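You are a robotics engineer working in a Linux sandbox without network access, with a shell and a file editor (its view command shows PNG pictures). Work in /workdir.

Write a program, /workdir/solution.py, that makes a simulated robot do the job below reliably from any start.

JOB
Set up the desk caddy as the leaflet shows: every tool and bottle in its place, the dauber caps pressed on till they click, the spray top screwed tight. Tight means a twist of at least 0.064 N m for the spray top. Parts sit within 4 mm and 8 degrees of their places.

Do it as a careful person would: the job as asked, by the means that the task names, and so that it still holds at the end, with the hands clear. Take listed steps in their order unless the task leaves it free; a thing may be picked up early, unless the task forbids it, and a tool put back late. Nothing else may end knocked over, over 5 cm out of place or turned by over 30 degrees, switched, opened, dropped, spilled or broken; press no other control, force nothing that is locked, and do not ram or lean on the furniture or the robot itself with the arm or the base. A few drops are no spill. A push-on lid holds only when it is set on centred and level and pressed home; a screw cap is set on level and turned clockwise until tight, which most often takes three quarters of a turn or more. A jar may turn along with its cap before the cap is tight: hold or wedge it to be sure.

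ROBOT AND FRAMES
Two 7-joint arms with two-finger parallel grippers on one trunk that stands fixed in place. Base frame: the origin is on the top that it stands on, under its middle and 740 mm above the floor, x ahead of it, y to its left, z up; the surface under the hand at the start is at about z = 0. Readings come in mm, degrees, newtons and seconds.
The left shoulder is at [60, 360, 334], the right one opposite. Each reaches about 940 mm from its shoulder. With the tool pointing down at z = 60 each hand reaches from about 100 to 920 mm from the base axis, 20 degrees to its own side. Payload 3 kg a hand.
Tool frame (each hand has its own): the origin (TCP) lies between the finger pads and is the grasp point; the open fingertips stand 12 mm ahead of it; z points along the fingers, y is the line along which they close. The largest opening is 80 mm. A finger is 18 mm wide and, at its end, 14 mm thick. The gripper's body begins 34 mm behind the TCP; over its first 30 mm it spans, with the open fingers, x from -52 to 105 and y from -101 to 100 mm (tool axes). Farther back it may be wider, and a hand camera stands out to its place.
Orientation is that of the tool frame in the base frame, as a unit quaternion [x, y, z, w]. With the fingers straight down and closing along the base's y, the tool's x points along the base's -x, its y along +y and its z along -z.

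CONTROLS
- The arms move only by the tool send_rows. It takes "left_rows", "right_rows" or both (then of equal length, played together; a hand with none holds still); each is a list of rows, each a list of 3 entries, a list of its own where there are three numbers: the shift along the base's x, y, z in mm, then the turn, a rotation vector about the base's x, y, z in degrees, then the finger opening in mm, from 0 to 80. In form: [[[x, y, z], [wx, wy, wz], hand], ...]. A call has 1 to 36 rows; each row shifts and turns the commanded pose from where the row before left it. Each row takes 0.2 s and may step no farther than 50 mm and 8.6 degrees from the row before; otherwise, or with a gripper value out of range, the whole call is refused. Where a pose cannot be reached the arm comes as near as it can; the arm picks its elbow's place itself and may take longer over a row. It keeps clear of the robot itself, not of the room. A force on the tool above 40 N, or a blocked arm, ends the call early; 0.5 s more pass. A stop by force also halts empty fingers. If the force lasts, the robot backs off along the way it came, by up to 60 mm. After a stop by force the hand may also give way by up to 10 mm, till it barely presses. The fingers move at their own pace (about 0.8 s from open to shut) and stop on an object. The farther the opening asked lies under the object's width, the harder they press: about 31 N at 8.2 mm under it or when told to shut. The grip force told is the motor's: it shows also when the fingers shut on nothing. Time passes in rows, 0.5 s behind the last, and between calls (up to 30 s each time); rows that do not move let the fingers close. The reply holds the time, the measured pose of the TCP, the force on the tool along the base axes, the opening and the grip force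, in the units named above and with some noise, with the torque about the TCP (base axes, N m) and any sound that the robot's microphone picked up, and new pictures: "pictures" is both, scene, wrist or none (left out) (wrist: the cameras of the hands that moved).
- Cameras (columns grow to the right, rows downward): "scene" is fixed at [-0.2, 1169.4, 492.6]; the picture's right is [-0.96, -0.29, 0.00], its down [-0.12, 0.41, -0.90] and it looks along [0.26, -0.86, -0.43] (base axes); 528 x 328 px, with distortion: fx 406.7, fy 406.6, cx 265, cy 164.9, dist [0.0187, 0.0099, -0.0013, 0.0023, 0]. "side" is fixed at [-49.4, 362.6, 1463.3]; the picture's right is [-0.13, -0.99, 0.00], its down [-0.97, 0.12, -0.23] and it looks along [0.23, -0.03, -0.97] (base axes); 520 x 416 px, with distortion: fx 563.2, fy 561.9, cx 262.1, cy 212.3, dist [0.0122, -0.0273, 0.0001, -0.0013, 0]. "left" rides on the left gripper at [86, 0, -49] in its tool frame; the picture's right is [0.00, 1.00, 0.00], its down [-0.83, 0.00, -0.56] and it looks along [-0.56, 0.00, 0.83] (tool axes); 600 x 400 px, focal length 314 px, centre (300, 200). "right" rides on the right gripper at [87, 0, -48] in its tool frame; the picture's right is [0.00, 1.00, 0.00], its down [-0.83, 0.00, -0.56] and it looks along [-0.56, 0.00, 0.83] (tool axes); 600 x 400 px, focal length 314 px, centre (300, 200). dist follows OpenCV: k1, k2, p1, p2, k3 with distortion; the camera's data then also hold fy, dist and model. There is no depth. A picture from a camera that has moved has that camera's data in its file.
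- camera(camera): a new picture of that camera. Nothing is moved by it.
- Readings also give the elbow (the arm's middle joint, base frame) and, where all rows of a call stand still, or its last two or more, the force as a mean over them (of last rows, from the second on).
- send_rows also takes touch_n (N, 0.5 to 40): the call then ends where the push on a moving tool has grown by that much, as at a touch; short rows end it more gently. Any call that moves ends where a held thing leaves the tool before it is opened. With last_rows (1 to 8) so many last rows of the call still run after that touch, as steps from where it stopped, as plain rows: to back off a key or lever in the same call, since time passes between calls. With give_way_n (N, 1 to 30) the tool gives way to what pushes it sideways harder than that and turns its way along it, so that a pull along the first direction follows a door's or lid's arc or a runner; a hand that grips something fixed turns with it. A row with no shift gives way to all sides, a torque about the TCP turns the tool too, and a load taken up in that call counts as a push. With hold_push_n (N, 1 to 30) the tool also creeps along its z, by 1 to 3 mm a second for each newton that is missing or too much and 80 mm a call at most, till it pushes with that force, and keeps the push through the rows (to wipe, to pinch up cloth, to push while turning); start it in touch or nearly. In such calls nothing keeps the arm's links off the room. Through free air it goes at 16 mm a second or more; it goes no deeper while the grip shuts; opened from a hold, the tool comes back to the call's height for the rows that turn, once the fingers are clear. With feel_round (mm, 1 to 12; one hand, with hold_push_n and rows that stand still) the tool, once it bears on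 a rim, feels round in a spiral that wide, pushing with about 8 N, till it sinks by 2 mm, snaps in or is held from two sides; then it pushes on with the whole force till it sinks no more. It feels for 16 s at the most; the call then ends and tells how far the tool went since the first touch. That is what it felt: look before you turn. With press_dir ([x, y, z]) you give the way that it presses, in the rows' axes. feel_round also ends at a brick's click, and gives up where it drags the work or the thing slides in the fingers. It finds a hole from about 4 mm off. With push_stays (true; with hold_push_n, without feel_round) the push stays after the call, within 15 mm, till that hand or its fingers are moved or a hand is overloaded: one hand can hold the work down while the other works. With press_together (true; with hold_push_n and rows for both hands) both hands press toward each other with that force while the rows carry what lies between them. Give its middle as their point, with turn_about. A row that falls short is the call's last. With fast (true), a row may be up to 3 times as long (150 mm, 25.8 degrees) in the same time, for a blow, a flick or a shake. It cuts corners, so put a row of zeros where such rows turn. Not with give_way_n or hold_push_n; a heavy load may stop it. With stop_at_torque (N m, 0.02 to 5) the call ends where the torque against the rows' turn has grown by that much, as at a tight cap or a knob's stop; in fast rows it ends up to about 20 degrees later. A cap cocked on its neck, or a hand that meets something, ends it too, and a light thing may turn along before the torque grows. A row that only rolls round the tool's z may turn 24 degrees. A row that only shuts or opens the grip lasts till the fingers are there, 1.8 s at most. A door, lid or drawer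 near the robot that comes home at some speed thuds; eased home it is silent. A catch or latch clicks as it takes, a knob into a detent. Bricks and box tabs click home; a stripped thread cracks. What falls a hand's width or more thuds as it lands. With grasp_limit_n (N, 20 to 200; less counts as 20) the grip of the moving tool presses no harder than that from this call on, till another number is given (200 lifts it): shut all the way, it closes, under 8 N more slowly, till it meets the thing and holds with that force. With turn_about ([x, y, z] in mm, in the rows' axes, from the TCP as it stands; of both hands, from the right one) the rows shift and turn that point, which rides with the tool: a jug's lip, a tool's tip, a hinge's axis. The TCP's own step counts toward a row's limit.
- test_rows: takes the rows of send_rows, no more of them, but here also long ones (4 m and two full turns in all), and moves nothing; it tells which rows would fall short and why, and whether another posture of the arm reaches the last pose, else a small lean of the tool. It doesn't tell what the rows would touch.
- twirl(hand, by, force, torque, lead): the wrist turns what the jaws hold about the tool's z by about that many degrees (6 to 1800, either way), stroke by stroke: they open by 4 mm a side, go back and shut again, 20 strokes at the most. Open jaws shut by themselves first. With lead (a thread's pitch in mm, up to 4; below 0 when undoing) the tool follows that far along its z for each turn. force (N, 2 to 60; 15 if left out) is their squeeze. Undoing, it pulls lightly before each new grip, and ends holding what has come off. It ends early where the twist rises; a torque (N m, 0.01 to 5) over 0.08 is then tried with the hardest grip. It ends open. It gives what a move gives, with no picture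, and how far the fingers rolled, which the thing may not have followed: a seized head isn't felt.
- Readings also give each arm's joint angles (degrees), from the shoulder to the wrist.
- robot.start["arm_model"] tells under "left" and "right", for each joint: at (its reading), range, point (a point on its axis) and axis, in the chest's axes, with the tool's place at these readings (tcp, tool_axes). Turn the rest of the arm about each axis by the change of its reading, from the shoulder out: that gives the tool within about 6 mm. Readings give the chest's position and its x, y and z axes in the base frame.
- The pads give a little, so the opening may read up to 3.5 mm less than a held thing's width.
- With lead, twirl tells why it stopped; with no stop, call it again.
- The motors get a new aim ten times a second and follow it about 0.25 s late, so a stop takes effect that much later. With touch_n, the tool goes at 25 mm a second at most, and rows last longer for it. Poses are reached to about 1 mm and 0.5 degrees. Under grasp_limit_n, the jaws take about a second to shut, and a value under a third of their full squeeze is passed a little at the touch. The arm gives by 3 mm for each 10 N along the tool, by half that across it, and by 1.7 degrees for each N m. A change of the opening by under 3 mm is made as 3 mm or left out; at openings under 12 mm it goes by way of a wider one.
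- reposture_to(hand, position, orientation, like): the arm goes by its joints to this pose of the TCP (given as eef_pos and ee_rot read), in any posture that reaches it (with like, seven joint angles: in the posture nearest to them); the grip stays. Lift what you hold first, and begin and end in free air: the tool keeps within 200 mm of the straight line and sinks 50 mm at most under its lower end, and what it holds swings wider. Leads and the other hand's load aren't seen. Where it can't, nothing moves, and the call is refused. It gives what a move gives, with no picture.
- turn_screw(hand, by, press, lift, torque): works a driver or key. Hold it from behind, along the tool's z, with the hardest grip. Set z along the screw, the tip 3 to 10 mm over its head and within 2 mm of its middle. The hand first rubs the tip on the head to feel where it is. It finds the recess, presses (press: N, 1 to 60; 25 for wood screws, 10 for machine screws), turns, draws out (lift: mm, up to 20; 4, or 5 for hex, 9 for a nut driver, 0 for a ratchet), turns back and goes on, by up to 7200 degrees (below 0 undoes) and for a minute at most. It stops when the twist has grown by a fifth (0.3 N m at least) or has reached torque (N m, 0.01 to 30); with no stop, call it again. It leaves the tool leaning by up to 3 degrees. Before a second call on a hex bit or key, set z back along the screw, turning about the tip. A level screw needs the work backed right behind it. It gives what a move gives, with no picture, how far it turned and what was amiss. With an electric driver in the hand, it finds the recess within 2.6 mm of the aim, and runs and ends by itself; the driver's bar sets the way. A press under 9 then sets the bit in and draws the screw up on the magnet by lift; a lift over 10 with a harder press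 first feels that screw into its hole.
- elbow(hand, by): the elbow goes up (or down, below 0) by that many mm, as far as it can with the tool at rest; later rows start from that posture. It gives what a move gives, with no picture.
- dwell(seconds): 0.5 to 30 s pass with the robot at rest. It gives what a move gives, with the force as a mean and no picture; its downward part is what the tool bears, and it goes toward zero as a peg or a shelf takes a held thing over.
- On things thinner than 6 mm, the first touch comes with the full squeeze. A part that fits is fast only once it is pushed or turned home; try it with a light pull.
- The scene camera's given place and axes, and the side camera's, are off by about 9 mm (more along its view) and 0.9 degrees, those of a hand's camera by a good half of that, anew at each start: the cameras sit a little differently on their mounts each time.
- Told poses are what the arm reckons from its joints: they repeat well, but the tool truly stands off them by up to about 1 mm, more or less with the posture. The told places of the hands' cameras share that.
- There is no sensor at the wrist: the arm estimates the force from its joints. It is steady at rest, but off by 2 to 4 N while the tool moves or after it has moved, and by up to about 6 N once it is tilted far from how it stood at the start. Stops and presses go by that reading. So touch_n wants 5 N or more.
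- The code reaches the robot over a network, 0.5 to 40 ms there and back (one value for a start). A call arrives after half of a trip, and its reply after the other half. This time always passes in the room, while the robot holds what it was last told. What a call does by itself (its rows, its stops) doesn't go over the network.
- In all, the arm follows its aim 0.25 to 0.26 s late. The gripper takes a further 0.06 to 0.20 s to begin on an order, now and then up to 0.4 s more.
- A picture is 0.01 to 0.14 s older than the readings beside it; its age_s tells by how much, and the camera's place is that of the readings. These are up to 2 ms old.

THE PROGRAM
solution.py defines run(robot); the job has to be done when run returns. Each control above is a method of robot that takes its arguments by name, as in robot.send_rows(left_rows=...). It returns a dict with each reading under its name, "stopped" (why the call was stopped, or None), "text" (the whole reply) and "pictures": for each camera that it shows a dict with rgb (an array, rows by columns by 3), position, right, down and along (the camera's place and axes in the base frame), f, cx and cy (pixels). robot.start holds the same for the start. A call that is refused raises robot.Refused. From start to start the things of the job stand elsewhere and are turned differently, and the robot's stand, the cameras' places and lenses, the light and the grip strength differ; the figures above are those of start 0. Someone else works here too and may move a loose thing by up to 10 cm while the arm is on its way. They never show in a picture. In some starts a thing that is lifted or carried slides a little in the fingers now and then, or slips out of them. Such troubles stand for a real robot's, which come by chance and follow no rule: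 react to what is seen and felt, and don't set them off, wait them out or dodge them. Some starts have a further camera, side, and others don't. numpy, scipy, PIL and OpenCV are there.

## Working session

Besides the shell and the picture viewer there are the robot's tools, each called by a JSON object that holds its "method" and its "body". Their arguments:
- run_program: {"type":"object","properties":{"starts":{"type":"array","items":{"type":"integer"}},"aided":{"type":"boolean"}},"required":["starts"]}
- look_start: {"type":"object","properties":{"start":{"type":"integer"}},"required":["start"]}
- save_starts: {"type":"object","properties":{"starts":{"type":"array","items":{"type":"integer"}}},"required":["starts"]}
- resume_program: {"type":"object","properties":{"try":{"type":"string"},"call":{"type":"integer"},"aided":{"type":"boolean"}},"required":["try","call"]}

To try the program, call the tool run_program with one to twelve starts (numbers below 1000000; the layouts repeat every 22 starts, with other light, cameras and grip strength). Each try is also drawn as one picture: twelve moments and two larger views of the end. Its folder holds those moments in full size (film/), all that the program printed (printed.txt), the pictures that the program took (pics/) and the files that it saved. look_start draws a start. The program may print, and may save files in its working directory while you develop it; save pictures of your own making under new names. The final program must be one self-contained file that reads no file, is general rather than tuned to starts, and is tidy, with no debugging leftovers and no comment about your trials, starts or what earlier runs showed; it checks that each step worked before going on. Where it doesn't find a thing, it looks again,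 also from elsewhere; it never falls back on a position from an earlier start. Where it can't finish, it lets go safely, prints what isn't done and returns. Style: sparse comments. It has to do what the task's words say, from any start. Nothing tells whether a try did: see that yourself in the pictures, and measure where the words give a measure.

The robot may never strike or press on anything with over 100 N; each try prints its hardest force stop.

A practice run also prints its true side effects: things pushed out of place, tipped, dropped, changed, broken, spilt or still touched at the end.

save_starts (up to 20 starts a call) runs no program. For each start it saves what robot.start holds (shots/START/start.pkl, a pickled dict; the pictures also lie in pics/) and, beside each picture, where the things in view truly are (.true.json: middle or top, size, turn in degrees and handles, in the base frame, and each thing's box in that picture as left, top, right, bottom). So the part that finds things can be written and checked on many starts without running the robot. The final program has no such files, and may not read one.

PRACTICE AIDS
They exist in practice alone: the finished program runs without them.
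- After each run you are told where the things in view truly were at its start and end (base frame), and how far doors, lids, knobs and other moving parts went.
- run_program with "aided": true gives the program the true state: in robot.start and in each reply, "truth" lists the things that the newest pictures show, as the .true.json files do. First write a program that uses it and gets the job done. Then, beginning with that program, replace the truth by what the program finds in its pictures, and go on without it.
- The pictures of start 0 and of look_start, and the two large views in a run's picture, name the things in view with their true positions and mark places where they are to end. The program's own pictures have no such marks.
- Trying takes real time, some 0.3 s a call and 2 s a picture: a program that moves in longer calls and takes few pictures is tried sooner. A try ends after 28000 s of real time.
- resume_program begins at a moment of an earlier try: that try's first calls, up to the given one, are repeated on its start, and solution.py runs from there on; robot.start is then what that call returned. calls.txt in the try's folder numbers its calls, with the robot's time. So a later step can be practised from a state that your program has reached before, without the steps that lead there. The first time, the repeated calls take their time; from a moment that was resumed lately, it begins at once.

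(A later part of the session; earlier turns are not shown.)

```bash
cd /workdir && cat src/30_vision.py; sed -n 1,62p src/40_world.py; cat dev/build.py
```

```text
# ---------------------------------------------------------------- vision

TABLE_RGB = np.array([111.0, 136.0, 120.0])
LEVELS = 40
# what a pixel is coded as if it shows nothing of use, or is too bright for two or all of the camera's channels
BLIND, BLUE_GLARE, WHITE_GLARE = range(LEVELS ** 3, LEVELS ** 3 + 3)
DICE = np.random.default_rng(1)
# the ends of edges of an open finger's dark pad, and the way to their lighter side
PAD_EDGES = np.array([[(9, 49.3, -3), (9, 49.3, 7), (0, 1, 0)], [(7, 48.6, -5), (-6, 48.6, -5), (0, 1, 0)],
                      [(9, 42.5, 10), (9, 47.5, 10), (0, 0, 1)]])


def tints(rgb):
    level = np.log((rgb + 8) / (TABLE_RGB + 8))
    return np.stack([level[..., 0] - level[..., 1], level[..., 2] - level[..., 1], level.mean(-1)], -1)


def colour_table(leeway):
    """For each quantised colour, how much more it looks like each of COLOURS than like the table or anything."""
    steps = 400 * ((np.arange(LEVELS) + 0.5) / LEVELS) ** 2
    seen = tints(np.stack(np.meshgrid(steps, steps, steps, indexing="ij"), -1).reshape(-1, 3))
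    like = []
    for model in COLOURS.values():
        spread = np.zeros((3, 3))
        spread[np.tril_indices(3)] = model[3:]
        spread = np.linalg.cholesky(spread @ spread.T + np.diag(leeway) ** 2 * bool(like))
        off = np.linalg.solve(spread, (seen - model[:3]).T)
        like.append((1 + (off ** 2).sum(0) / 8) ** -5.5 / np.linalg.det(spread))
    like = np.array(like).T
    odds = like / (like + like[:, :1] * (np.arange(len(COLOURS)) > 0) + 12)
    odds[:, 0] = like[:, 0] / (like[:, 0] + 12)
    odds = np.c_[odds, 1 - odds[:, 0]]
    glares = ((), ("blue", "any"), ("blue", "white", "cream", "ivory", "frost", "steel", "chrome", "any"))
    return np.vstack([odds, *(0.85 * np.isin(list(COLOUR), names) for names in glares)]).astype(np.float32)


LIKENESS, LENIENT = colour_table((0, 0, 0)), colour_table((0.03, 0.03, 0.25))


class Camera:
    def __init__(self):
        self.error, self.tables = Pose(), []

    def balance(self, rgb):
        """Evens out cast and exposure by the desk's green. The first pictures settle the cast."""
        pixels = cv2.resize(rgb, None, fx=0.2, fy=0.2, interpolation=cv2.INTER_AREA).reshape(-1, 3).astype(float)
        settled = len(self.tables) >= 6
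        tint, table = tints(pixels), np.median(self.tables, 0) if settled else TABLE_RGB
        for within in (0.045,) if settled else (0.14, 0.07, 0.05):
            green = (norm(tint[:, :2] - tints(table)[:2]) < within) & (abs(tint[:, 2]) < 0.9)
            if green.mean() > 0.04:
                seen = np.percentile(pixels[green], 60, axis=0)
                table = table * seen.sum() / table.sum() if settled else seen
        if not settled:
            self.tables.append(table)
        return rgb * (TABLE_RGB / table).astype(np.float32)


class View:
    def __init__(self, picture, camera, screens=()):
        rgb, self.camera = np.ascontiguousarray(picture["rgb"]), camera
        self.f, self.middle = picture["f"], np.array([picture["cx"], picture["cy"]]) - 0.5
        if "dist" in picture:
            K = np.array([[self.f, 0, self.middle[0]], [0, picture["fy"], self.middle[1]], [0, 0, 1]])
            rgb = cv2.undistort(rgb, K, np.asarray(picture["dist"], float))
        axes = np.array([picture["right"], picture["down"], picture["along"]], float).T
        self.told = Pose(picture["position"], Rotation.from_matrix(axes).as_matrix())
        self.rgb = rgb
        level = np.sqrt(cv2.GaussianBlur(camera.balance(rgb), (0, 0), 0.7) / 400)
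        self.code = (np.minimum(level * LEVELS, LEVELS - 1).astype(int) @ [LEVELS ** 2, LEVELS, 1]).astype(np.uint16)
        red, green, blue = np.moveaxis(cv2.GaussianBlur(rgb, (0, 0), 0.7), -1, 0)
        glare = (green > 240) & (blue > 250)
        self.code[glare] = np.where(red[glare] > 238, WHITE_GLARE, BLUE_GLARE)
        self.code[[0, -1]] = self.code[:, [0, -1]] = BLIND
        self.code = self.without(*screens).code

    def without(self, *screens, edge=9):
        """The same view, blind wherever one of these clouds of points shows."""
        view = copy.copy(self)
        view.code = self.code.copy()
        for points in screens:
            uv, depth = self.project(points)
            if (depth > 5).any():
                hull = cv2.convexHull(uv[depth > 5].astype(np.int32))
                cv2.fillConvexPoly(view.code, hull, BLIND)
                cv2.polylines(view.code, [hull], True, BLIND, edge)
        return view

    @property
    def pose(self):
        return self.told @ self.camera.error

    def flatten(self, local):
        depth = local[..., 2]
        return local[..., :2] * (self.f / np.maximum(depth, 1e-3))[..., None] + self.middle, depth

    def project(self, points):
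        return self.flatten(self.pose.inv()(points))

    def sample(self, image, uv):
        rows, columns = image.shape
        return image[np.clip(uv[..., 1] + 0.5, 0, rows - 1).astype(int),
                     np.clip(uv[..., 0] + 0.5, 0, columns - 1).astype(int)]

    def codes(self, uv):
        return self.sample(self.code, uv)


def match(shape, p, R, views, count=160):
    """How well poses fit the pictures: the right colours within the outline, and not around it."""
    P, N, C = (v[:count] for v in shape.skin)
    H, n1, n2, tint = (v[:count] for v in shape.halo)
    total, weight = np.zeros(len(p)), np.zeros(len(p))
    for view in views:
        camera = view.pose
        uv, depth = view.project(p + R @ shape.centre)
        slack = shape.reach * view.f / np.maximum(depth, 1)
        k = np.flatnonzero((depth > 10) & (abs(uv - view.middle) < view.middle + slack[:, None]).all(1))
        axes = (R[k].transpose(0, 2, 1) @ camera.R).astype(np.float32)
        origin = ((p[k] - camera.p) @ camera.R).astype(np.float32)[:, None]
        eye = np.einsum("nji,nj->ni", R[k], camera.p - p[k])
        far = norm(eye - shape.centre)[:, None]

        def share(points, heed, *colours):
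            code = view.codes(view.flatten(points.astype(np.float32) @ axes + origin)[0])
            shown, like = heed * (code != BLIND), np.max([LIKENESS[code, c] for c in colours], 0)
            return (like * shown).sum(1) / (shown.sum(1) + 1e-6), shown.sum(1) / (heed.sum(1) + 1e-6)

        facing = np.maximum(eye @ N.T - (N * P).sum(1), 0) / far
        glossy = DOWNCAST[shape.colour] != shape.colour
        inside, shown = share(P, facing, as_seen(C, facing, R[k, 2] @ N.T, (camera.p - p[k])[:, 2:] / far) if glossy else C)
        limb = (eye @ n1.T - (n1 * H).sum(1) + 3) * (eye @ n2.T - (n2 * H).sum(1) + 3) < 0.06 * far ** 2
        around, _ = share(H, limb, tint, shape.colour)
        heed = shown ** 2 * (300 / np.maximum(far[:, 0], 150))
        total[k] += heed * (inside - 0.7 * around)
        weight[k] += heed
    return total / (weight + 0.1)


def shake(pose, frame, x):
    """Copies of a pose, each shifted and turned by a row of x in the axes of frame."""
    turns = frame.R @ rotmat(x[:, 3:]) @ frame.R.T
    return frame.p + x[:, :3] @ frame.R.T + turns @ (pose.p - frame.p), turns @ pose.R


def polish(shape, pose, views, sigma, frame=None, rounds=5, count=120):
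    frame = frame or Pose(pose(shape.centre))
    best, sigma = np.zeros(6), np.asarray(sigma, float)
    for level in 0.62 ** np.arange(rounds):
        x = best + level * sigma * DICE.normal(size=(count, 6)) * (np.arange(count) > 0)[:, None]
        score = match(shape, *shake(pose, frame, x), views)
        score -= 0.004 * ((x / np.maximum(sigma, 1e-6)) ** 2).sum(1)
        best = x[np.argsort(-score)[:3 if level > 0.3 else 8]].mean(0)
    p, R = shake(pose, frame, best[None])
    return Pose(p[0], R[0]), match(shape, p, R, views, 400)[0]


def search(shape, views, low, high, rests, allowed, keep=4):
    """The best allowed places for a shape within a rectangle, as (score, pose); rests are poses over the origin."""
    step = shape.grain
    grid = np.mgrid[low[0]:high[0]:step, low[1]:high[1]:step, 0:1].reshape(3, -1).T
    grid = grid[allowed(grid)]
    P, _, C = shape.skin
    found = []
    for rest in rests:
        anchor = P[norm(P - shape.centre).argmin()] if not shape.holds(shape.centre) else shape.centre
        alike = LIKENESS[:, np.flatnonzero(np.bincount(np.r_[C, DOWNCAST[C]]) > 40)].max(1)
        codes = np.array([view.codes(view.project(grid + rest(anchor) * UP)[0]) for view in views])
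        evidence = alike[codes].sum(0) / ((codes != BLIND).sum(0) + 0.3)
        cells = np.argsort(-evidence)[:2500]
        cells = grid[cells[evidence[cells] > 0.3]]
        span = norm((rest(shape.corners) - rest(anchor))[:, :2]).max()
        turning = shape.order > 0 or 1 < rest.tilt() < 179
        yaws = np.arange(*shape.yaws, np.clip(np.degrees(2 * step / span), 5, 30)) if turning else np.zeros(1)
        R = np.tile(rz(yaws), (len(cells), 1, 1))
        p = np.repeat(cells, len(yaws), 0) + R @ (rest.p - rest(anchor) * (1, 1, 0))
        R = R @ rest.R
        for count, left in ((30, 4000), (80, 400), (160, 300)):
            if len(p) > left or count == 160:
                score = np.concatenate([match(shape, p[i:i + 8000], R[i:i + 8000], views, count)
                                        for i in range(0, max(len(p), 1), 8000)])
                k = np.argsort(-score)[:left]
                p, R = p[k], R[k]
        sigma = (step, step, 0, 0, 0, np.degrees(1.5 * step / span) * turning)
        for _ in range(keep):
            if len(p):
                pose, score = polish(shape, Pose(p[0], R[0]), views, sigma, rounds=4, count=60)
                if shape.reach > 100 and score > 0.1:
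                    pose, score = polish(shape, pose, views, (10, 10, 0, 0, 0, 1.5), rounds=7, count=250)
                found.append((score, pose))
                other = norm(p + R @ shape.centre - pose(shape.centre)) > 0.6 * np.sort(shape.size)[1] + 5
                other |= turning & ((R * pose.R).sum((1, 2)) < 1.5)
                other[0] = False
                p, R = p[other], R[other]
    return sorted(found, key=lambda f: -f[0])


def outline(shape, pose, view, hidden=None):
    """The edges of a shape that a view shows: points, their outward image normals, and the colours on both sides."""
    P, T, n1, n2, c1, c2, bulging = shape.edges
    ray = unit(pose.inv()(view.pose.p) - P)
    f1, f2 = (n1 * ray).sum(1), (n2 * ray).sum(1)
    painted, up = c1 != c2, pose.R[2]
    c1, c2 = as_seen(c1, f1, n1 @ up, ray @ up), as_seen(c2, f2, n2 @ up, ray @ up)
    limb = bulging & (f1 * f2 < 0)
    crease = (np.minimum(f1, f2) > 0.15) & (painted | ((n1 * n2).sum(1) < 0.6))
    k = np.flatnonzero((limb | crease) & (abs((T * ray).sum(1)) < 0.97))
    path = P[k, None] + ray[k, None] * np.geomspace(1.5, 2 * shape.reach, 14)[:, None]
    k = k[~shape.holds(path, -0.25).any(1)]
    if hidden:
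        k = k[~hidden(pose(P[k]), view.pose.p)]
    P, T, ray, n1, n2, limb = P[k], T[k], ray[k], n1[k], n2[k], limb[k]
    across = unit(np.cross(T, ray))
    away = np.where(limb[:, None], n1 + n2, (n2 - n1) * np.where(bulging[k], 1, -1)[:, None])
    flat = norm(away) < 1e-3
    away[flat] = UP
    across *= np.where((across * away).sum(1) < 0, -1, 1)[:, None]
    first = ~limb | (f1[k] > 0)
    inner = np.where(first, c1[k], c2[k])
    outer = np.where(limb, np.where(first, c2[k], c1[k]), c2[k])
    outer[limb & (outer != COLOUR["shade"])] = -1
    uv = view.project(pose(P))[0]
    along = unit(view.project(pose(P + 0.1 * T))[0] - uv)
    normal = along[:, ::-1] * (-1, 1)
    normal *= np.sign(((view.project(pose(P + 0.1 * across))[0] - uv) * normal).sum(1))[:, None]
    shown = (view.codes(uv + 4 * normal) != BLIND) & (view.codes(uv - 4 * normal) != BLIND)
    return pose(P)[shown], normal[shown], inner[shown], outer[shown]


def find_edges(view, uv, normal, inner, outer, reach):
    """Offset along each normal to the likeliest edge within reach pixels, and its clarity."""
    s = np.arange(-np.ceil(reach) - 3, np.ceil(reach) + 3.1, 0.5)
    line = uv[:, None] + s[:, None] * normal[:, None]
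    profile = 0
    for side in (-1.2, 0, 1.2):
        at = (line + side * normal[:, None, ::-1] * (-1, 1)).astype(np.float32)
        profile = profile + cv2.remap(view.rgb, at[..., 0], at[..., 1], cv2.INTER_LINEAR).astype(np.float32) / 3
    profile = ndimage.gaussian_filter1d(profile, 1.2, axis=1)
    slope = profile[:, 7:-5] - profile[:, 5:-7]
    slope = norm(slope - 0.6 * slope.mean(2, keepdims=True)) / np.sqrt(profile[:, 6:-6].mean(2) + 30)
    code = view.codes(line)
    own = LENIENT[code, inner[:, None]]
    beyond = np.where((outer >= 0)[:, None], LENIENT[code, outer[:, None]], 1 - own)
    clarity = slope / (slope + 0.6) * (0.3 + 0.7 * own[:, 1:-11]) * (0.3 + 0.7 * beyond[:, 11:-1])
    s = s[6:-6]
    peak = np.zeros_like(slope, bool)
    peak[:, 1:-1] = (slope[:, 1:-1] >= slope[:, :-2]) & (slope[:, 1:-1] > slope[:, 2:]) & (slope[:, 1:-1] > 0.2)
    k = np.clip((peak * clarity * np.exp(-0.7 * (s / reach) ** 2)).argmax(1), 1, len(s) - 2)
    i = np.arange(len(k))
    before, top, after = slope[i, k - 1], slope[i, k], slope[i, k + 1]
    return s[k] + 0.25 * (before - after) / np.minimum(before - 2 * top + after, -1e-6), (peak * clarity)[i, k]


def image_pull(view, uv, depth, normal):
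    """How many pixels points move along their image normals for each mm along the camera's axes."""
    return np.c_[normal * view.f, -(normal * (uv - view.middle)).sum(1)] / depth[:, None]


def place_by_fingers(views):
    """Finds a camera's place on the hand from where the open fingers' dark pads meet their light shells."""
    grey = np.median([view.rgb.mean(2) for view in views], 0).astype(np.float32)
    view, s, edges = views[0], np.arange(-8, 8.1, 0.25), (*PAD_EDGES, *PAD_EDGES * (1, -1, 1))
    seen = np.array([[view.tool(np.linspace(start, end, 3) + side * lighter) for start, end, lighter in edges]
                     for side in (-1.2, 1.2)]).reshape(2, -1, 3)
    shifts = np.mgrid[-18:18.1, -18:18.1, -33:33.1:1.5].reshape(3, -1).T
    uv = view.flatten((view.told.inv()(seen)[:, None] - shifts[:, None]) @ view.camera.error.R)[0]
    dark, light = view.sample(np.log(cv2.GaussianBlur(grey, (0, 0), 1.5) + 10), uv)
    view.camera.error = Pose(shifts[np.minimum(light - dark, 0.9).sum(1).argmax()], view.camera.error.R)
    for _ in range(3):
        A, b = [], []
        for start, end, lighter in edges:
            uv, depth = view.project(view.tool(np.linspace(start, end, 15)))
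            normal = unit(uv[-1] - uv[0])[::-1] * (-1, 1)
            normal *= np.sign(normal @ (view.project(view.tool(start + lighter))[0] - uv[0]))
            shown = uv[:, 1] < len(grey) - 4
            if shown.sum() < 6:
                continue
            uv, depth = uv[shown], depth[shown]
            at = (uv[:, None] + s[:, None] * normal).astype(np.float32)
            profile = cv2.remap(grey, at[..., 0], at[..., 1], cv2.INTER_LINEAR, borderMode=cv2.BORDER_REPLICATE).mean(0)
            slope = ndimage.gaussian_filter1d(profile, 4, order=1)
            weight = np.maximum(slope - 0.7 * slope.max(), 0)
            A.append(image_pull(view, uv, depth, np.tile(normal, (len(uv), 1))).mean(0))
            b.append(weight @ s / (weight.sum() + 1e-9))
        view.camera.error = view.camera.error @ Pose(-np.linalg.lstsq(A, b, rcond=None)[0])


def fit(shape, pose, views, sigma, frame=None, hidden=None, slack=2.5, cameras=()):
    """Pose that lays the shape's edges on those in the pictures, and the share of them that it finds there.

    sigma: how far it may be off, along and about the axes of frame; slack: the first error allowed for, in mm.
    The way that the given cameras are turned on their mounts is fitted along with it."""
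    frame = frame or Pose(pose(shape.centre))
    local, errors = frame.inv() @ pose, [camera.error for camera in cameras]
    prior = 1 / np.maximum(np.r_[sigma, (0.02, 0.02, 0.02, 0.5, 0.5, 0.5) * len(cameras)], 1e-4) ** 2
    x, support = np.zeros(len(prior)), 0.0
    for level in np.geomspace(slack, 0.4, 3 + int(slack > 1.6) + int(slack > 5)):
        A, b, w, reaches = [], [], [], []
        for view in views:
            P, normal, inner, outer = outline(shape, pose, view, hidden)
            if len(P) < 6:
                continue
            uv, depth = view.project(P)
            reach = max(2.0, level * view.f / np.median(depth) + 1)
            offset, clarity = find_edges(view, uv, normal, inner, outer, reach)
            g = image_pull(view, uv, depth, normal)
            pull = g @ view.pose.R.T @ frame.R
            rows = [pull, np.radians(np.cross((P - frame.p) @ frame.R - x[:3], pull))]
            for camera in cameras:
                rows += [v * (camera is view.camera) for v in (-g, -np.radians(np.cross(view.pose.inv()(P), g)))]
            A.append(np.hstack(rows))
            b.append(offset)
            w.append(clarity)
            reaches.append(np.full(len(P), reach))
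        if not A:
            break
        A, b, w, reaches = (np.concatenate(v) for v in (A, b, w, reaches))
        step = np.zeros(len(x))
        for share in (0.8, 0.5, 0.35, 0.3, 0.3):
            heed = 0.6 * w / (1 + ((b - A @ step) / (share * reaches)) ** 2) ** 2
            step = np.linalg.solve(A.T @ (heed[:, None] * A) + np.diag(prior), A.T @ (heed * b) - prior * x)
        x += step
        pose = frame.nudged(x) @ local
        for k, camera in enumerate(cameras):
            camera.error = errors[k].nudged(x[6 + 6 * k:])
        support = np.mean((abs(b - A @ step) < 1.2) & (w > 0.08))
    return pose, support
# ---------------------------------------------------------------- world

CELL, COARSE = 2.0, 5
GRID_LOW, GRID_SIZE = np.array([-400.0, -1100.0]), np.array([650, 1100])
DESK = np.array([-40.0, -850.0]), np.array([720.0, 900.0])
CERTAIN, SURE, LIKELY = 0.45, 0.38, 0.15


def cells(points):
    return tuple(np.moveaxis(np.clip((points[..., :2] - GRID_LOW) / CELL, 0, GRID_SIZE - 1).astype(int), -1, 0))


def widen(heights, mm):
    n = int(round(mm / CELL))
    square = int(round(0.41 * n))
    heights = cv2.dilate(heights, np.ones((2 * square + 1,) * 2, np.uint8))
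    return cv2.dilate(heights, cv2.getStructuringElement(cv2.MORPH_CROSS, (3, 3)), iterations=n - square)


def stamp(heights, points):
    np.maximum.at(heights, cells(points), points[:, 2].astype(np.float32))


class Relief:
    """The height of whatever stands on the desk. What is clear of it stays clear when it is lifted."""

    def __init__(self, heights):
        self.widened = {0: heights}

    def height(self, points, margin=0):
        if margin not in self.widened:
            self.widened[margin] = widen(self.widened[0], margin)
        return self.widened[margin][cells(points)]

    def hides(self, points, eye):
        path = points[:, None] + unit(eye - points)[:, None] * np.arange(3, 200, 2.5)[:, None]
        nearer = norm(path - points[:, None]) < norm(eye - points)[:, None]
        return (nearer & (path[..., 2] < self.height(path) - 1.5)).any(1)


def by_handle(pose, views, relief):
    """The cup's pose, turned to where its handle shows."""
    views = [view.without(pose(SHAPES["cup"].parts[0].corners.reshape(-1, 3)), edge=1) for view in views]
    yaws, points = np.arange(0, 360, 3.0), pose(HANDLE.skin[0])
    shown = max(np.mean((view.codes(view.project(points)[0]) != BLIND) & ~relief.hides(points, view.pose.p))
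                for view in views)
    score = match(HANDLE, np.tile(pose.p, (len(yaws), 1)), pose.R @ rz(yaws), views)
    best = score.argmax() if score.max() > max(score[0] + 0.1, 0.2 if shown > 0.4 else 0.45) else 0
    return pose @ flat_pose(0, 0, 0, yaws[best])


def by_mouth(pose, view):
    """A standing cap's pose, turned over if need be: from near by, its hollow shows darker than its rim."""
    upright = pose if pose.tilt() < 90 else pose @ CAP_OVER
    eye, shades = upright.inv()(view.pose.p) - CAP_OVER.p, []
    for radii in ((2, 4, 6, 8, 10, 11, 12), (14.7,)):
        rings = np.vstack([radius * rz(np.arange(0, 360, 10.0))[:, :, 0] for radius in radii])
        uv = view.project(upright(rings + CAP_OVER.p))[0]
        shades.append(view.sample(view.rgb.mean(2), uv)[view.codes(uv) != BLIND])
    if upright.tilt() > 20 or not 0.35 * norm(eye) < eye[2] or norm(eye) > 200 or min(map(len, shades)) < 24:
        return pose
    return upright @ CAP_OVER if np.percentile(shades[0], 12) < 0.84 * np.percentile(shades[1], 70) else upright
"""build.py final | dev [extra files...]"""
import sys,glob
mode=sys.argv[1];extra=sys.argv[2:]
parts=[open(p).read() for p in sorted(glob.glob('/workdir/src/*.py'))+extra]
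if mode!='final': parts.append(open('/workdir/dev/rec.py').read().replace('HOOKS',open('/workdir/dev/hooks.py').read()))
open('/workdir/solution.py','w').write('\n\n'.join(p.strip('\n')+'\n' for p in parts))
```

```bash
cd /workdir && ls && wc -l src/*.py && cat dev/build.py && head -40 src/10_kin.py && diff -r dev/good049 src | head -40
```

```text
__pycache__
dev
pics
runs
shots
solution.py
src
start0
view
   214 src/10_kin.py
   277 src/20_shapes.py
   327 src/30_vision.py
   275 src/40_world.py
   283 src/50_arm.py
   444 src/60_plan.py
   216 src/70_pilot.py
   284 src/75_lookout.py
   426 src/80_job.py
  2746 total
"""build.py final | dev [extra files...]"""
import sys,glob
mode=sys.argv[1];extra=sys.argv[2:]
parts=[open(p).read() for p in sorted(glob.glob('/workdir/src/*.py'))+extra]
if mode!='final': parts.append(open('/workdir/dev/rec.py').read().replace('HOOKS',open('/workdir/dev/hooks.py').read()))
open('/workdir/solution.py','w').write('\n\n'.join(p.strip('\n')+'\n' for p in parts))
import copy
from collections import namedtuple
from contextlib import suppress
from functools import cache
from itertools import combinations, groupby, islice, pairwise, product

import cv2
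import numpy as np
from scipy import ndimage
from scipy.spatial.transform import Rotation

HANDS = ("left", "right")
UP = np.array([0.0, 0.0, 1.0])
DOWN = np.diag([-1.0, 1.0, -1.0])


# ---------------------------------------------------------------- geometry

def turn(axis, degrees):
    """Rotation about a unit axis; degrees may be an array."""
    k = np.cross(np.eye(3), np.asarray(axis, float))
    a = np.radians(degrees)[..., None, None]
    return np.eye(3) + np.sin(a) * k + (1 - np.cos(a)) * (k @ k)


def rx(degrees):
    return turn((1, 0, 0), degrees)


def ry(degrees):
    return turn((0, 1, 0), degrees)


def rz(degrees):
    return turn((0, 0, 1), degrees)


def rotvec(R):
    return Rotation.from_matrix(R).as_rotvec(degrees=True)

diff -r dev/good049/80_job.py src/80_job.py
243c243
<             top.fast = bool(max(rise(8) - 0.06, rise(16), rise(40) + 0.015) > TIGHT)
---
>             top.fast = bool(rise(8) > 2.5 * TIGHT or (len(twists) > 62 and max(rise(16), rise(40) + 0.015) > TIGHT))
```

```bash
cd /workdir && cat src/80_job.py
```

```text
# ---------------------------------------------------------------- the job

PITCH, TIGHT, NOTCH = 3.0, 0.085, 15
PECKS = [(0, 0), (1.7, 0), (-1.7, 0), (0, 2), (0, -2), (3.4, 0), (-3.4, 0), (0, 4), (0, -4)]


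class Job:
    def __init__(self, robot):
        readings = dict(robot.start)
        self.arms = [Arm(name, robot, readings) for name in HANDS]
        self.world = World([arm.chain.shoulder for arm in self.arms])
        self.planner = Planner(self.world, self.arms)
        self.pilot = Pilot(self.planner)
        self.lookout = Lookout(self.pilot)
        self.things = [self.world[name] for name in SEATS]

    def holder(self, thing):
        return next((arm for arm in self.arms if arm.held is thing), None)

    def done(self, thing):
        return thing.seated and not thing.doubted and (thing.fast or thing.kind not in ("cap", "spray top"))

    def reach(self, thing, pick):
        """Grips a thing after a close look at it; gives the height from which the hand came down."""
        arm, grip, planned = pick.arm, pick.grip, levelled(thing, thing.pose)
        hover = hover_over(thing, planned, grip)
        station = self.pilot.travel(arm, pick.stations, hover, grip.opening)
        hold, view = station.tool.inv() @ planned, arm.look()
        found = self.lookout.spot(thing, [view], around(thing.centre, 120))
        if found and thing.kind == "cap":
            thing.pose = by_mouth(thing.pose, view)
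        goal = levelled(thing, thing.pose) @ hold.inv()
        self.lookout.audit(view)
        thing.doubted = not found or norm(goal.p - station.tool.p) > 12
        if norm(goal.p - station.tool.p) > 6 or norm(rotvec(goal.R @ station.tool.R.T)) > 8 or not (found and arm.can_glide(goal)):
            raise Setback("it isn't where it was")
        if arm.feel((goal.raised(hover - 2), 5), (goal, 5)) and arm.pose.p[2] > goal.p[2] + 2:
            self.planner.barred.append((arm, station.tool))
            raise Bump(arm)
        arm.grasp(thing, hold, goal, grip)
        return hover

    def take(self, thing, pick):
        arm, hover = pick.arm, self.reach(thing, pick)
        self.lookout.check_hold(arm, [arm.glide(arm.pose.raised(hover), mm=10, look=True)])

    def shove(self, thing, arm, stations, shift):
        """Pushes a thing along the desk with the shut fingertips."""
        station = self.pilot.travel(arm, stations, 40, 0)
        self.planner.barred.append((arm, station.tool))
        if not arm.can_glide(station.tool, station.tool.shifted(0.7 * shift)):
            raise NoWay(f"the {arm.name} hand can't push it that way")
        arm.set_fingers(0)
        if not arm.feel((station.tool, 5)):
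            arm.feel((station.tool.shifted(shift), 4), force=10)
        moved, back = (arm.pose.p - station.tool.p) * (1, 1, 0), arm.pose.shifted(-6 * unit(shift))
        self.world.lose(thing, thing.centre + moved)
        arm.glide(back, back.raised(40), mm=10)
        if norm(moved) < 15:
            raise Setback("it won't slide")

    def hand_over(self, giver, taken, stations):
        thing, taker, opening = giver.held, self.planner.other(giver), taken.opening + 12
        self.pilot.travel(giver, stations[:1])
        self.pilot.travel(taker, stations[1:], opening=opening, alone=False)
        giver.glide(backed(stations[0].tool, -MEETING_GAP))

        def seen_from(tool):
            return taker.glide(tool, look=True).without(*giver.screens(), edge=3)

        try:
            views = [seen_from(stations[1].tool @ Pose((0, aside, 0))) for aside in (-35, 35)]
            self.lookout.check_hold(giver, views)
            goal = thing.pose @ taken.pose
            if not hands_fit(giver.grip(), taken, 7) or not taker.can_glide(stations[1].tool, backed(goal, 45), goal):
                raise Setback("the hands can't meet")
            taker.glide(stations[1].tool)
            views.append(seen_from(backed(goal, 45)))
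            goal = fit(thing.shape, thing.pose, views, (1, 1, 1, 0.5, 0.5, 0.5), slack=1.5)[0] @ taken.pose
            if taker.feel((goal, 5)):
                raise Setback("the other hand touched it too soon")
            taker.grasp(thing, taken.pose.inv(), goal, taken)
        except Setback:
            self.planner.barred.append((taker, stations[1].tool))
            taker.set_fingers(opening)
            taker.glide(stations[1].tool)
            raise
        giver.let_go(giver.grip().opening + 10)
        giver.glide(stations[0].tool)
        taker.glide(backed(taker.pose, 50))

    def release(self, arm):
        """Lets go of what has been set down, and gives the view from above it."""
        thing, grip = arm.held, arm.grip()
        arm.ease()
        arm.let_go(grip.opening)
        return arm.glide(arm.pose.raised(hover_over(thing, thing.pose, grip)), mm=15, look=True)

    def put_down(self, arm, stations, pose):
        thing = arm.held
        self.pilot.travel(arm, stations, 40)
        self.lookout.check_hold(arm, [arm.look()])
        lows = [(arm.pose @ hold)(thing.shape.corners)[:, 2].min() for hold in (arm.hold, arm.slid or arm.hold)]
        arm.feel((arm.pose.raised(5 - min(lows)), 4), (arm.pose.raised(-max(lows) - 5), 1.5), force=6)
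        view, near = self.release(arm), thing.centre
        thing.rests += 1
        thing.pose = pose.shifted((near - pose(thing.shape.centre)) * (1, 1, 0))
        if not self.lookout.spot(thing, [view], around(near, 40)):
            self.world.lose(thing, near)

    def aim(self, arm, seat):
        """The tool's pose with the held thing in the seat, by a fresh look at both, and whether its own camera looked."""
        thing, place = arm.held, None
        plain = thing.kind not in (*TOOLS, "divider") and not arm.balks
        plain = plain and arm.sees(self.world.seat(thing, seat)(UP * seat.depth))
        for own in (True, False, True) if plain else (False, True):
            views = [arm.look()] if own else self.lookout.witness(arm)
            if views:
                self.lookout.check_hold(arm, views, over_seat=True)
                place = None if plain and arm.slid else self.lookout.sight_seat(thing, seat, views)
            if place:
                break
            plain = False
        else:
            self.world[seat.host].doubted = self.world["caddy"].doubted = True
            raise Setback(f"the {seat.host} doesn't look as it should")
        if thing.shape.order:
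            R = min(place.R @ spins_of(thing), key=lambda R: norm(rotvec(R @ thing.pose.R.T)))
        else:
            R = aligned(thing.pose.R[:, 2], UP) @ thing.pose.R
        return Pose(place.p, R) @ arm.hold.inv(), own

    def lower(self, arm, goal, depth):
        """Lowers the load gently past the rim and on till it stands; gives how far above its seat it ends."""
        legs = [(goal.raised(depth + up), mm) for up, mm in ((9, 4), (4, 2), (-4, 1))]
        if not arm.feel(*(leg for leg in legs if leg[0].p[2] < arm.pose.p[2] - 1), force=6):
            arm.feel(*[(goal.raised(4), 5)] * (depth > 14), (goal.raised(-5), 2))
        return arm.pose.p[2] - goal.p[2]

    def find_way_in(self, arm, goal, depth):
        """Lowers the load into its seat, feeling for the way where it meets a rim; tells whether it got there."""
        kind = arm.held.kind
        slack = 0.4 * depth if kind in TOOLS else 4 if kind == "spray top" else 3
        above, would_drag = self.lower(arm, goal, depth), kind in ("spray top", *TOOLS)
        for x, y in PECKS if would_drag else ():
            if slack < above < depth + 5:
                aside = goal.shifted(rz(heading(goal.R[:, 1]) - 90) @ (x, y, 0))
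                arm.glide(arm.pose.at_height(goal.p[2] + depth + 5), aside.raised(depth + 5), mm=6)
                above = self.lower(arm, aside, depth)
        if not would_drag and slack < above < depth + 5:
            arm.send(arm.still(10), hold_push_n=10, press_dir=[0, 0, -1], feel_round=4)
            arm.feel((arm.pose.at_height(goal.p[2] - 5), 3))
        return abs(arm.pose.p[2] - goal.p[2]) < slack

    def insert(self, arm, stations, seat):
        thing, depth = arm.held, seat.depth
        station = self.pilot.travel(arm, stations, depth + HOVER)
        for _ in range(3):
            goal, own = self.aim(arm, seat)
            if norm(goal.p - station.tool.p) > 10 or norm(rotvec(goal.R @ station.tool.R.T)) > 6:
                raise Setback("it has shifted in the fingers")
            above = goal.raised(depth + 12)
            if not own or (norm((above.p - arm.pose.p)[:2]) < 3 and norm(rotvec(goal.R @ arm.pose.R.T)) < 1.5):
                break
            arm.glide(above, mm=10)
        if not self.find_way_in(arm, goal, depth):
            arm.ease()
            arm.glide(arm.pose.at_height(max(arm.pose.p[2] + 10, goal.p[2] + depth + HOVER)), mm=10)
            raise Setback("it won't go in")
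        if thing.kind == "spray top":
            return self.screw(arm)
        view = self.release(arm)
        thing.pose, thing.host, thing.fast = self.world.seat(thing, seat), self.world[seat.host], "snap" in arm.heard
        seen = thing.kind in TOOLS or self.lookout.sight(thing, [view], LIKELY)
        thing.doubted = thing.kind == "cup" or arm.balks > 0 or not seen

    def put_back(self, arm):
        """Returns the divider, which can't be taken up from the bare desk, to its holder."""
        divider, stations = arm.held, []
        if self.world["holder"].pose is not None:
            pose, relief = self.world.seat(divider, HOLDER_SEAT), self.world.relief(divider)
            stations = self.planner.stations_for(arm, divider, pose, arm.grip(), relief, HOLDER_SEAT.depth + HOVER)
        if not stations:
            raise Setback("there is nowhere to put it")
        self.insert(arm, stations, HOLDER_SEAT)

    def press(self, cap):
        """Pushes a cap home with the shut fingertips."""
        top = cap.pose(UP * cap.shape.height)
        options = [(stations[0].cost + 3 * arm.parked, arm, stations) for arm in self.arms
                   if (stations := self.planner.press_points(arm, top))]
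        if not options:
            raise Impasse("no hand gets at it")
        _, arm, stations = min(options, key=lambda option: option[0])
        station = self.pilot.travel(arm, stations, 10, 0)
        arm.set_fingers(0)
        arm.heard = ""
        arm.feel((station.tool.raised(-9), 2))
        for _ in range(14):
            if "snap" not in arm.heard:
                arm.bear(32)
        cap.fast, proud = "snap" in arm.heard, arm.pose.p[2] > station.tool.p[2]
        arm.ease()
        arm.glide(station.tool.raised(10), mm=10)
        if not cap.fast:
            cap.doubted, cap.host = True, None if proud else cap.host
            raise Setback("it didn't click")

    def screw(self, arm):
        """Turns the top on its neck till it is tight, pushing on it so that the bottle stands fast."""
        top, start, width = arm.held, arm.pose, arm.width
        axis, twists, before = Pose(top.pose.p), top.twists, len(top.twists)
        arm.held, top.host = None, self.world[SEATS[top.name].host]
        relief = self.world.relief(top, top.host)

        def rolled(angle, notches):
            sunk = np.diff(np.minimum(7, PITCH * NOTCH / 360 * np.array([before, notches])))
            return (axis @ Pose(R=rz(angle)) @ axis.inv() @ start).raised(-sunk[0])

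        def free(sense):
            chain = arm.chain
            for angle in range(NOTCH, 121, NOTCH):
                tool, wrist = rolled(sense * angle, 99), arm.posture[6] - sense * angle * chain.axis[6, 2]
                room = self.planner.room(tool.p[None], tool.R[None], 30, relief)[0]
                if np.isinf(room) or not chain.low[6] + 2 < wrist < chain.high[6] - 2 or not arm.can_glide(tool):
                    return angle - NOTCH
            return 120

        def rise(count):
            """How far the last twists lie over those of the first turn, when the thread was loose."""
            return np.mean(twists[-count:]) - np.mean(twists[:26]) if len(twists) > 40 else 0.0

        fore = free(-1)
        back = min(free(1), 120 - fore) if fore < 120 else 0
        first, push = 0, 19
        while True:
            for _ in range(7):
                if arm.push < push - 4:
                    arm.bear(push + 4)
            for angle in range(first, -fore, -NOTCH):
                arm.bear(push, -NOTCH, turn_about=((axis.p - rolled(angle, 0).p) * (1, 1, 0)).tolist())
                twists.append(float(arm.reading("wrist_torque")[2]))
            top.fast = bool(rise(8) > 2.5 * TIGHT or (len(twists) > 62 and max(rise(16), rise(40) + 0.015) > TIGHT))
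            if len(twists) > 55 and rise(8) < 0.11:
                push = min(push + 3, 28)
            arm.ease()
            arm.set_fingers(width + 8)
            if top.fast or len(twists) > before + 140 or fore + back == 0:
                break
            first, again = back, rolled(back, len(twists))
            arm.glide(arm.pose.towards(again, 0.1))
            arm.glide(again)
            arm.set_fingers(0)
            if abs(arm.width - width) > 3:
                top.doubted = True
                raise Setback("it isn't on its neck")
        top.pose = self.world.seat(top).raised(-6)
        view = arm.glide(arm.pose.raised(40), mm=15, look=True)
        top.doubted = not self.lookout.sight(top, [view], LIKELY)
        if not top.fast:
            raise Impasse("it doesn't feel tight")

    def carry_on(self, arm, errand):
        """One step onward with what the hand holds."""
        grip = arm.grip()
        as_meant = norm(grip.pose(FINGER_OUTLINE) - arm.meant.pose(FINGER_OUTLINE)).max() < 4
        stations = errand.seatings(arm, grip) or (errand.seatings(arm, arm.meant) if as_meant else [])
        direct = stations[0].cost if stations and arm.balks < 3 else np.inf
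        resting = errand.resting_cost(grip)
        aims = ["seat", "pass"] * bool(errand.seat) + ["rest"] * bool(np.isinf(resting))
        for cost, taken in islice(errand.passes(arm, grip, aims), 12) if direct > PASS_COST + 3 else ():
            meeting = self.planner.meeting(arm, grip, taken, MEETING_GAP) if cost + 2 < min(direct, resting + 4) else None
            if meeting:
                return self.hand_over(arm, taken, meeting)
        rest = errand.rest(arm, grip) if resting + 3 < direct else None
        if rest:
            return self.put_down(arm, *rest)
        if stations:
            return self.insert(arm, stations, SEATS[arm.held.name])
        if arm.held.kind == "divider":
            return self.put_back(arm)
        raise Setback("there is nowhere to put it")

    def blocker(self, thing):
        """A loose thing that is in the way of taking this one."""
        loose = [other for other in self.things if other is not thing and other.pose is not None and other.host is None
                 and norm(other.centre - thing.centre) < 180]
        loose.sort(key=lambda other: norm(other.centre - thing.centre))
        for count in range(1, 4):
            for others in combinations(loose, count):
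                if Errand(self.planner, thing, relief=self.world.relief(thing, *others)).reaching_cost(25) < 25:
                    return others[0]
        return None

    def step(self, thing, to_seat):
        """Does the next thing that this one needs."""
        needed = (self.world["caddy"], self.world[SEATS[thing.name].host], thing)
        for other in self.world.things.values():
            if other.doubted or (other.pose is None and other in needed):
                return self.lookout.seek(other)
        if thing.seated and thing.kind == "cap":
            return self.press(thing)
        errand = Errand(self.planner, thing, self.world.seat(thing) if to_seat else None)
        arm = self.holder(thing)
        if arm:
            return self.carry_on(arm, errand)
        pick = errand.pick(relays=not thing.seated)
        if pick.arm and thing.seated:
            self.reach(thing, pick)
            return self.screw(pick.arm)
        if pick.arm:
            return self.take(thing, pick)
        if thing.seated:
            raise Impasse("no hand gets at it")
        blocker = self.blocker(thing)
        if blocker:
            return self.set_aside(blocker)
        pick = errand.pinch()
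        if pick.arm:
            self.take(thing, pick)
            return self.abandon(thing)
        shove = errand.shove()
        if not shove:
            raise Impasse("no hand gets at it")
        return self.shove(thing, *shove)

    def persist(self, thing, to_seat, finished):
        setbacks = 0
        for _ in range(40):
            if finished():
                return
            try:
                self.step(thing, to_seat)
            except Setback as setback:
                print(f"{thing.name}: {setback}")
                self.recover(setback)
                setbacks += 0.5 if isinstance(setback, NoWay) else 1
                if setbacks > 7 or isinstance(setback, Impasse):
                    break
        self.abandon(thing)

    def set_aside(self, thing):
        before = thing.rests
        self.persist(thing, False, lambda: thing.rests > before)

    def recover(self, setback):
        if isinstance(setback, Dropped):
            arm, thing = setback.arm, setback.arm.held
            self.world.lose(thing, arm.pose.p)
            arm.let_go(arm.opening + 20)
            arm.call("dwell", seconds=5)
        for thing in self.world.things.values() if isinstance(setback, Bump) else ():
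            if thing.pose is not None and thing.host is None and thing.name != "leaflet" and not self.holder(thing):
                thing.doubted |= thing.name == "caddy" or bool(norm(thing.centre - setback.place) < 80 + thing.shape.reach)
        for arm in self.arms:
            arm.balks += not isinstance(setback, NoWay)
            if not arm.held and not arm.parked and arm.pose.p[2] < 120:
                with suppress(Setback):
                    if arm.opening == 0 and arm.width > 1:
                        arm.set_fingers(arm.width + 10)
                    arm.glide(arm.pose.raised(20), mm=10)

    def abandon(self, thing):
        """Sets down what can't be brought to its seat."""
        for _ in range(4):
            try:
                if arm := self.holder(thing):
                    self.carry_on(arm, Errand(self.planner, thing))
            except Setback as setback:
                self.recover(setback)
        if arm := self.holder(thing):
            with suppress(Setback):
                arm.feel((arm.pose.at_height(10), 5))
                self.release(arm)
            arm.held = None
            self.world.lose(thing, arm.pose.p)

    def clear_ways(self, first):
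        """Moves aside what would be harder to reach once the things before it, from this one on, stand in the caddy."""
        start = self.things.index(first)
        for k, thing in list(enumerate(self.things))[start + 1:]:
            if thing.pose is not None and not thing.seated:
                now = Errand(self.planner, thing)
                later = Errand(self.planner, thing, relief=self.world.relief(thing, as_seated=self.things[start:k]))
                cost = later.reaching_cost(16)
                if cost > 16 and (min(now.reaching_cost(), now.pinch().cost) + 3 < cost
                                  or (start and np.isinf(cost) and self.blocker(thing))):
                    self.set_aside(thing)

    def get_bearings(self):
        for scatter in (0, 40, 60):
            try:
                return self.lookout.take_stock(scatter)
            except Setback as setback:
                print(f"Looking round: {setback}")
        raise Impasse("the desk can't be made out")

    def work(self):
        self.get_bearings()
        for goes in (2, 1, 1):
            for thing, _ in product(self.things, range(goes)):
                host = self.world[SEATS[thing.name].host]
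                if not self.done(thing) and (host.seated or host.name == "caddy"):
                    if thing in self.things[:2]:
                        self.clear_ways(thing)
                    self.planner.barred.clear()
                    self.persist(thing, True, lambda: self.done(thing))
            self.lookout.inspect()
            if all(map(self.done, self.things)):
                break

    def withdraw(self):
        for arm in self.arms:
            with suppress(Setback):
                self.pilot.park(arm)


def run(robot):
    job = Job(robot)
    try:
        job.work()
    except Setback as setback:
        print(f"Stopped: {setback}")
    job.withdraw()
    left = [thing.name for thing in job.things if not job.done(thing)]
    print("Not done: " + ", ".join(left) if left else "The caddy is set up.")
```

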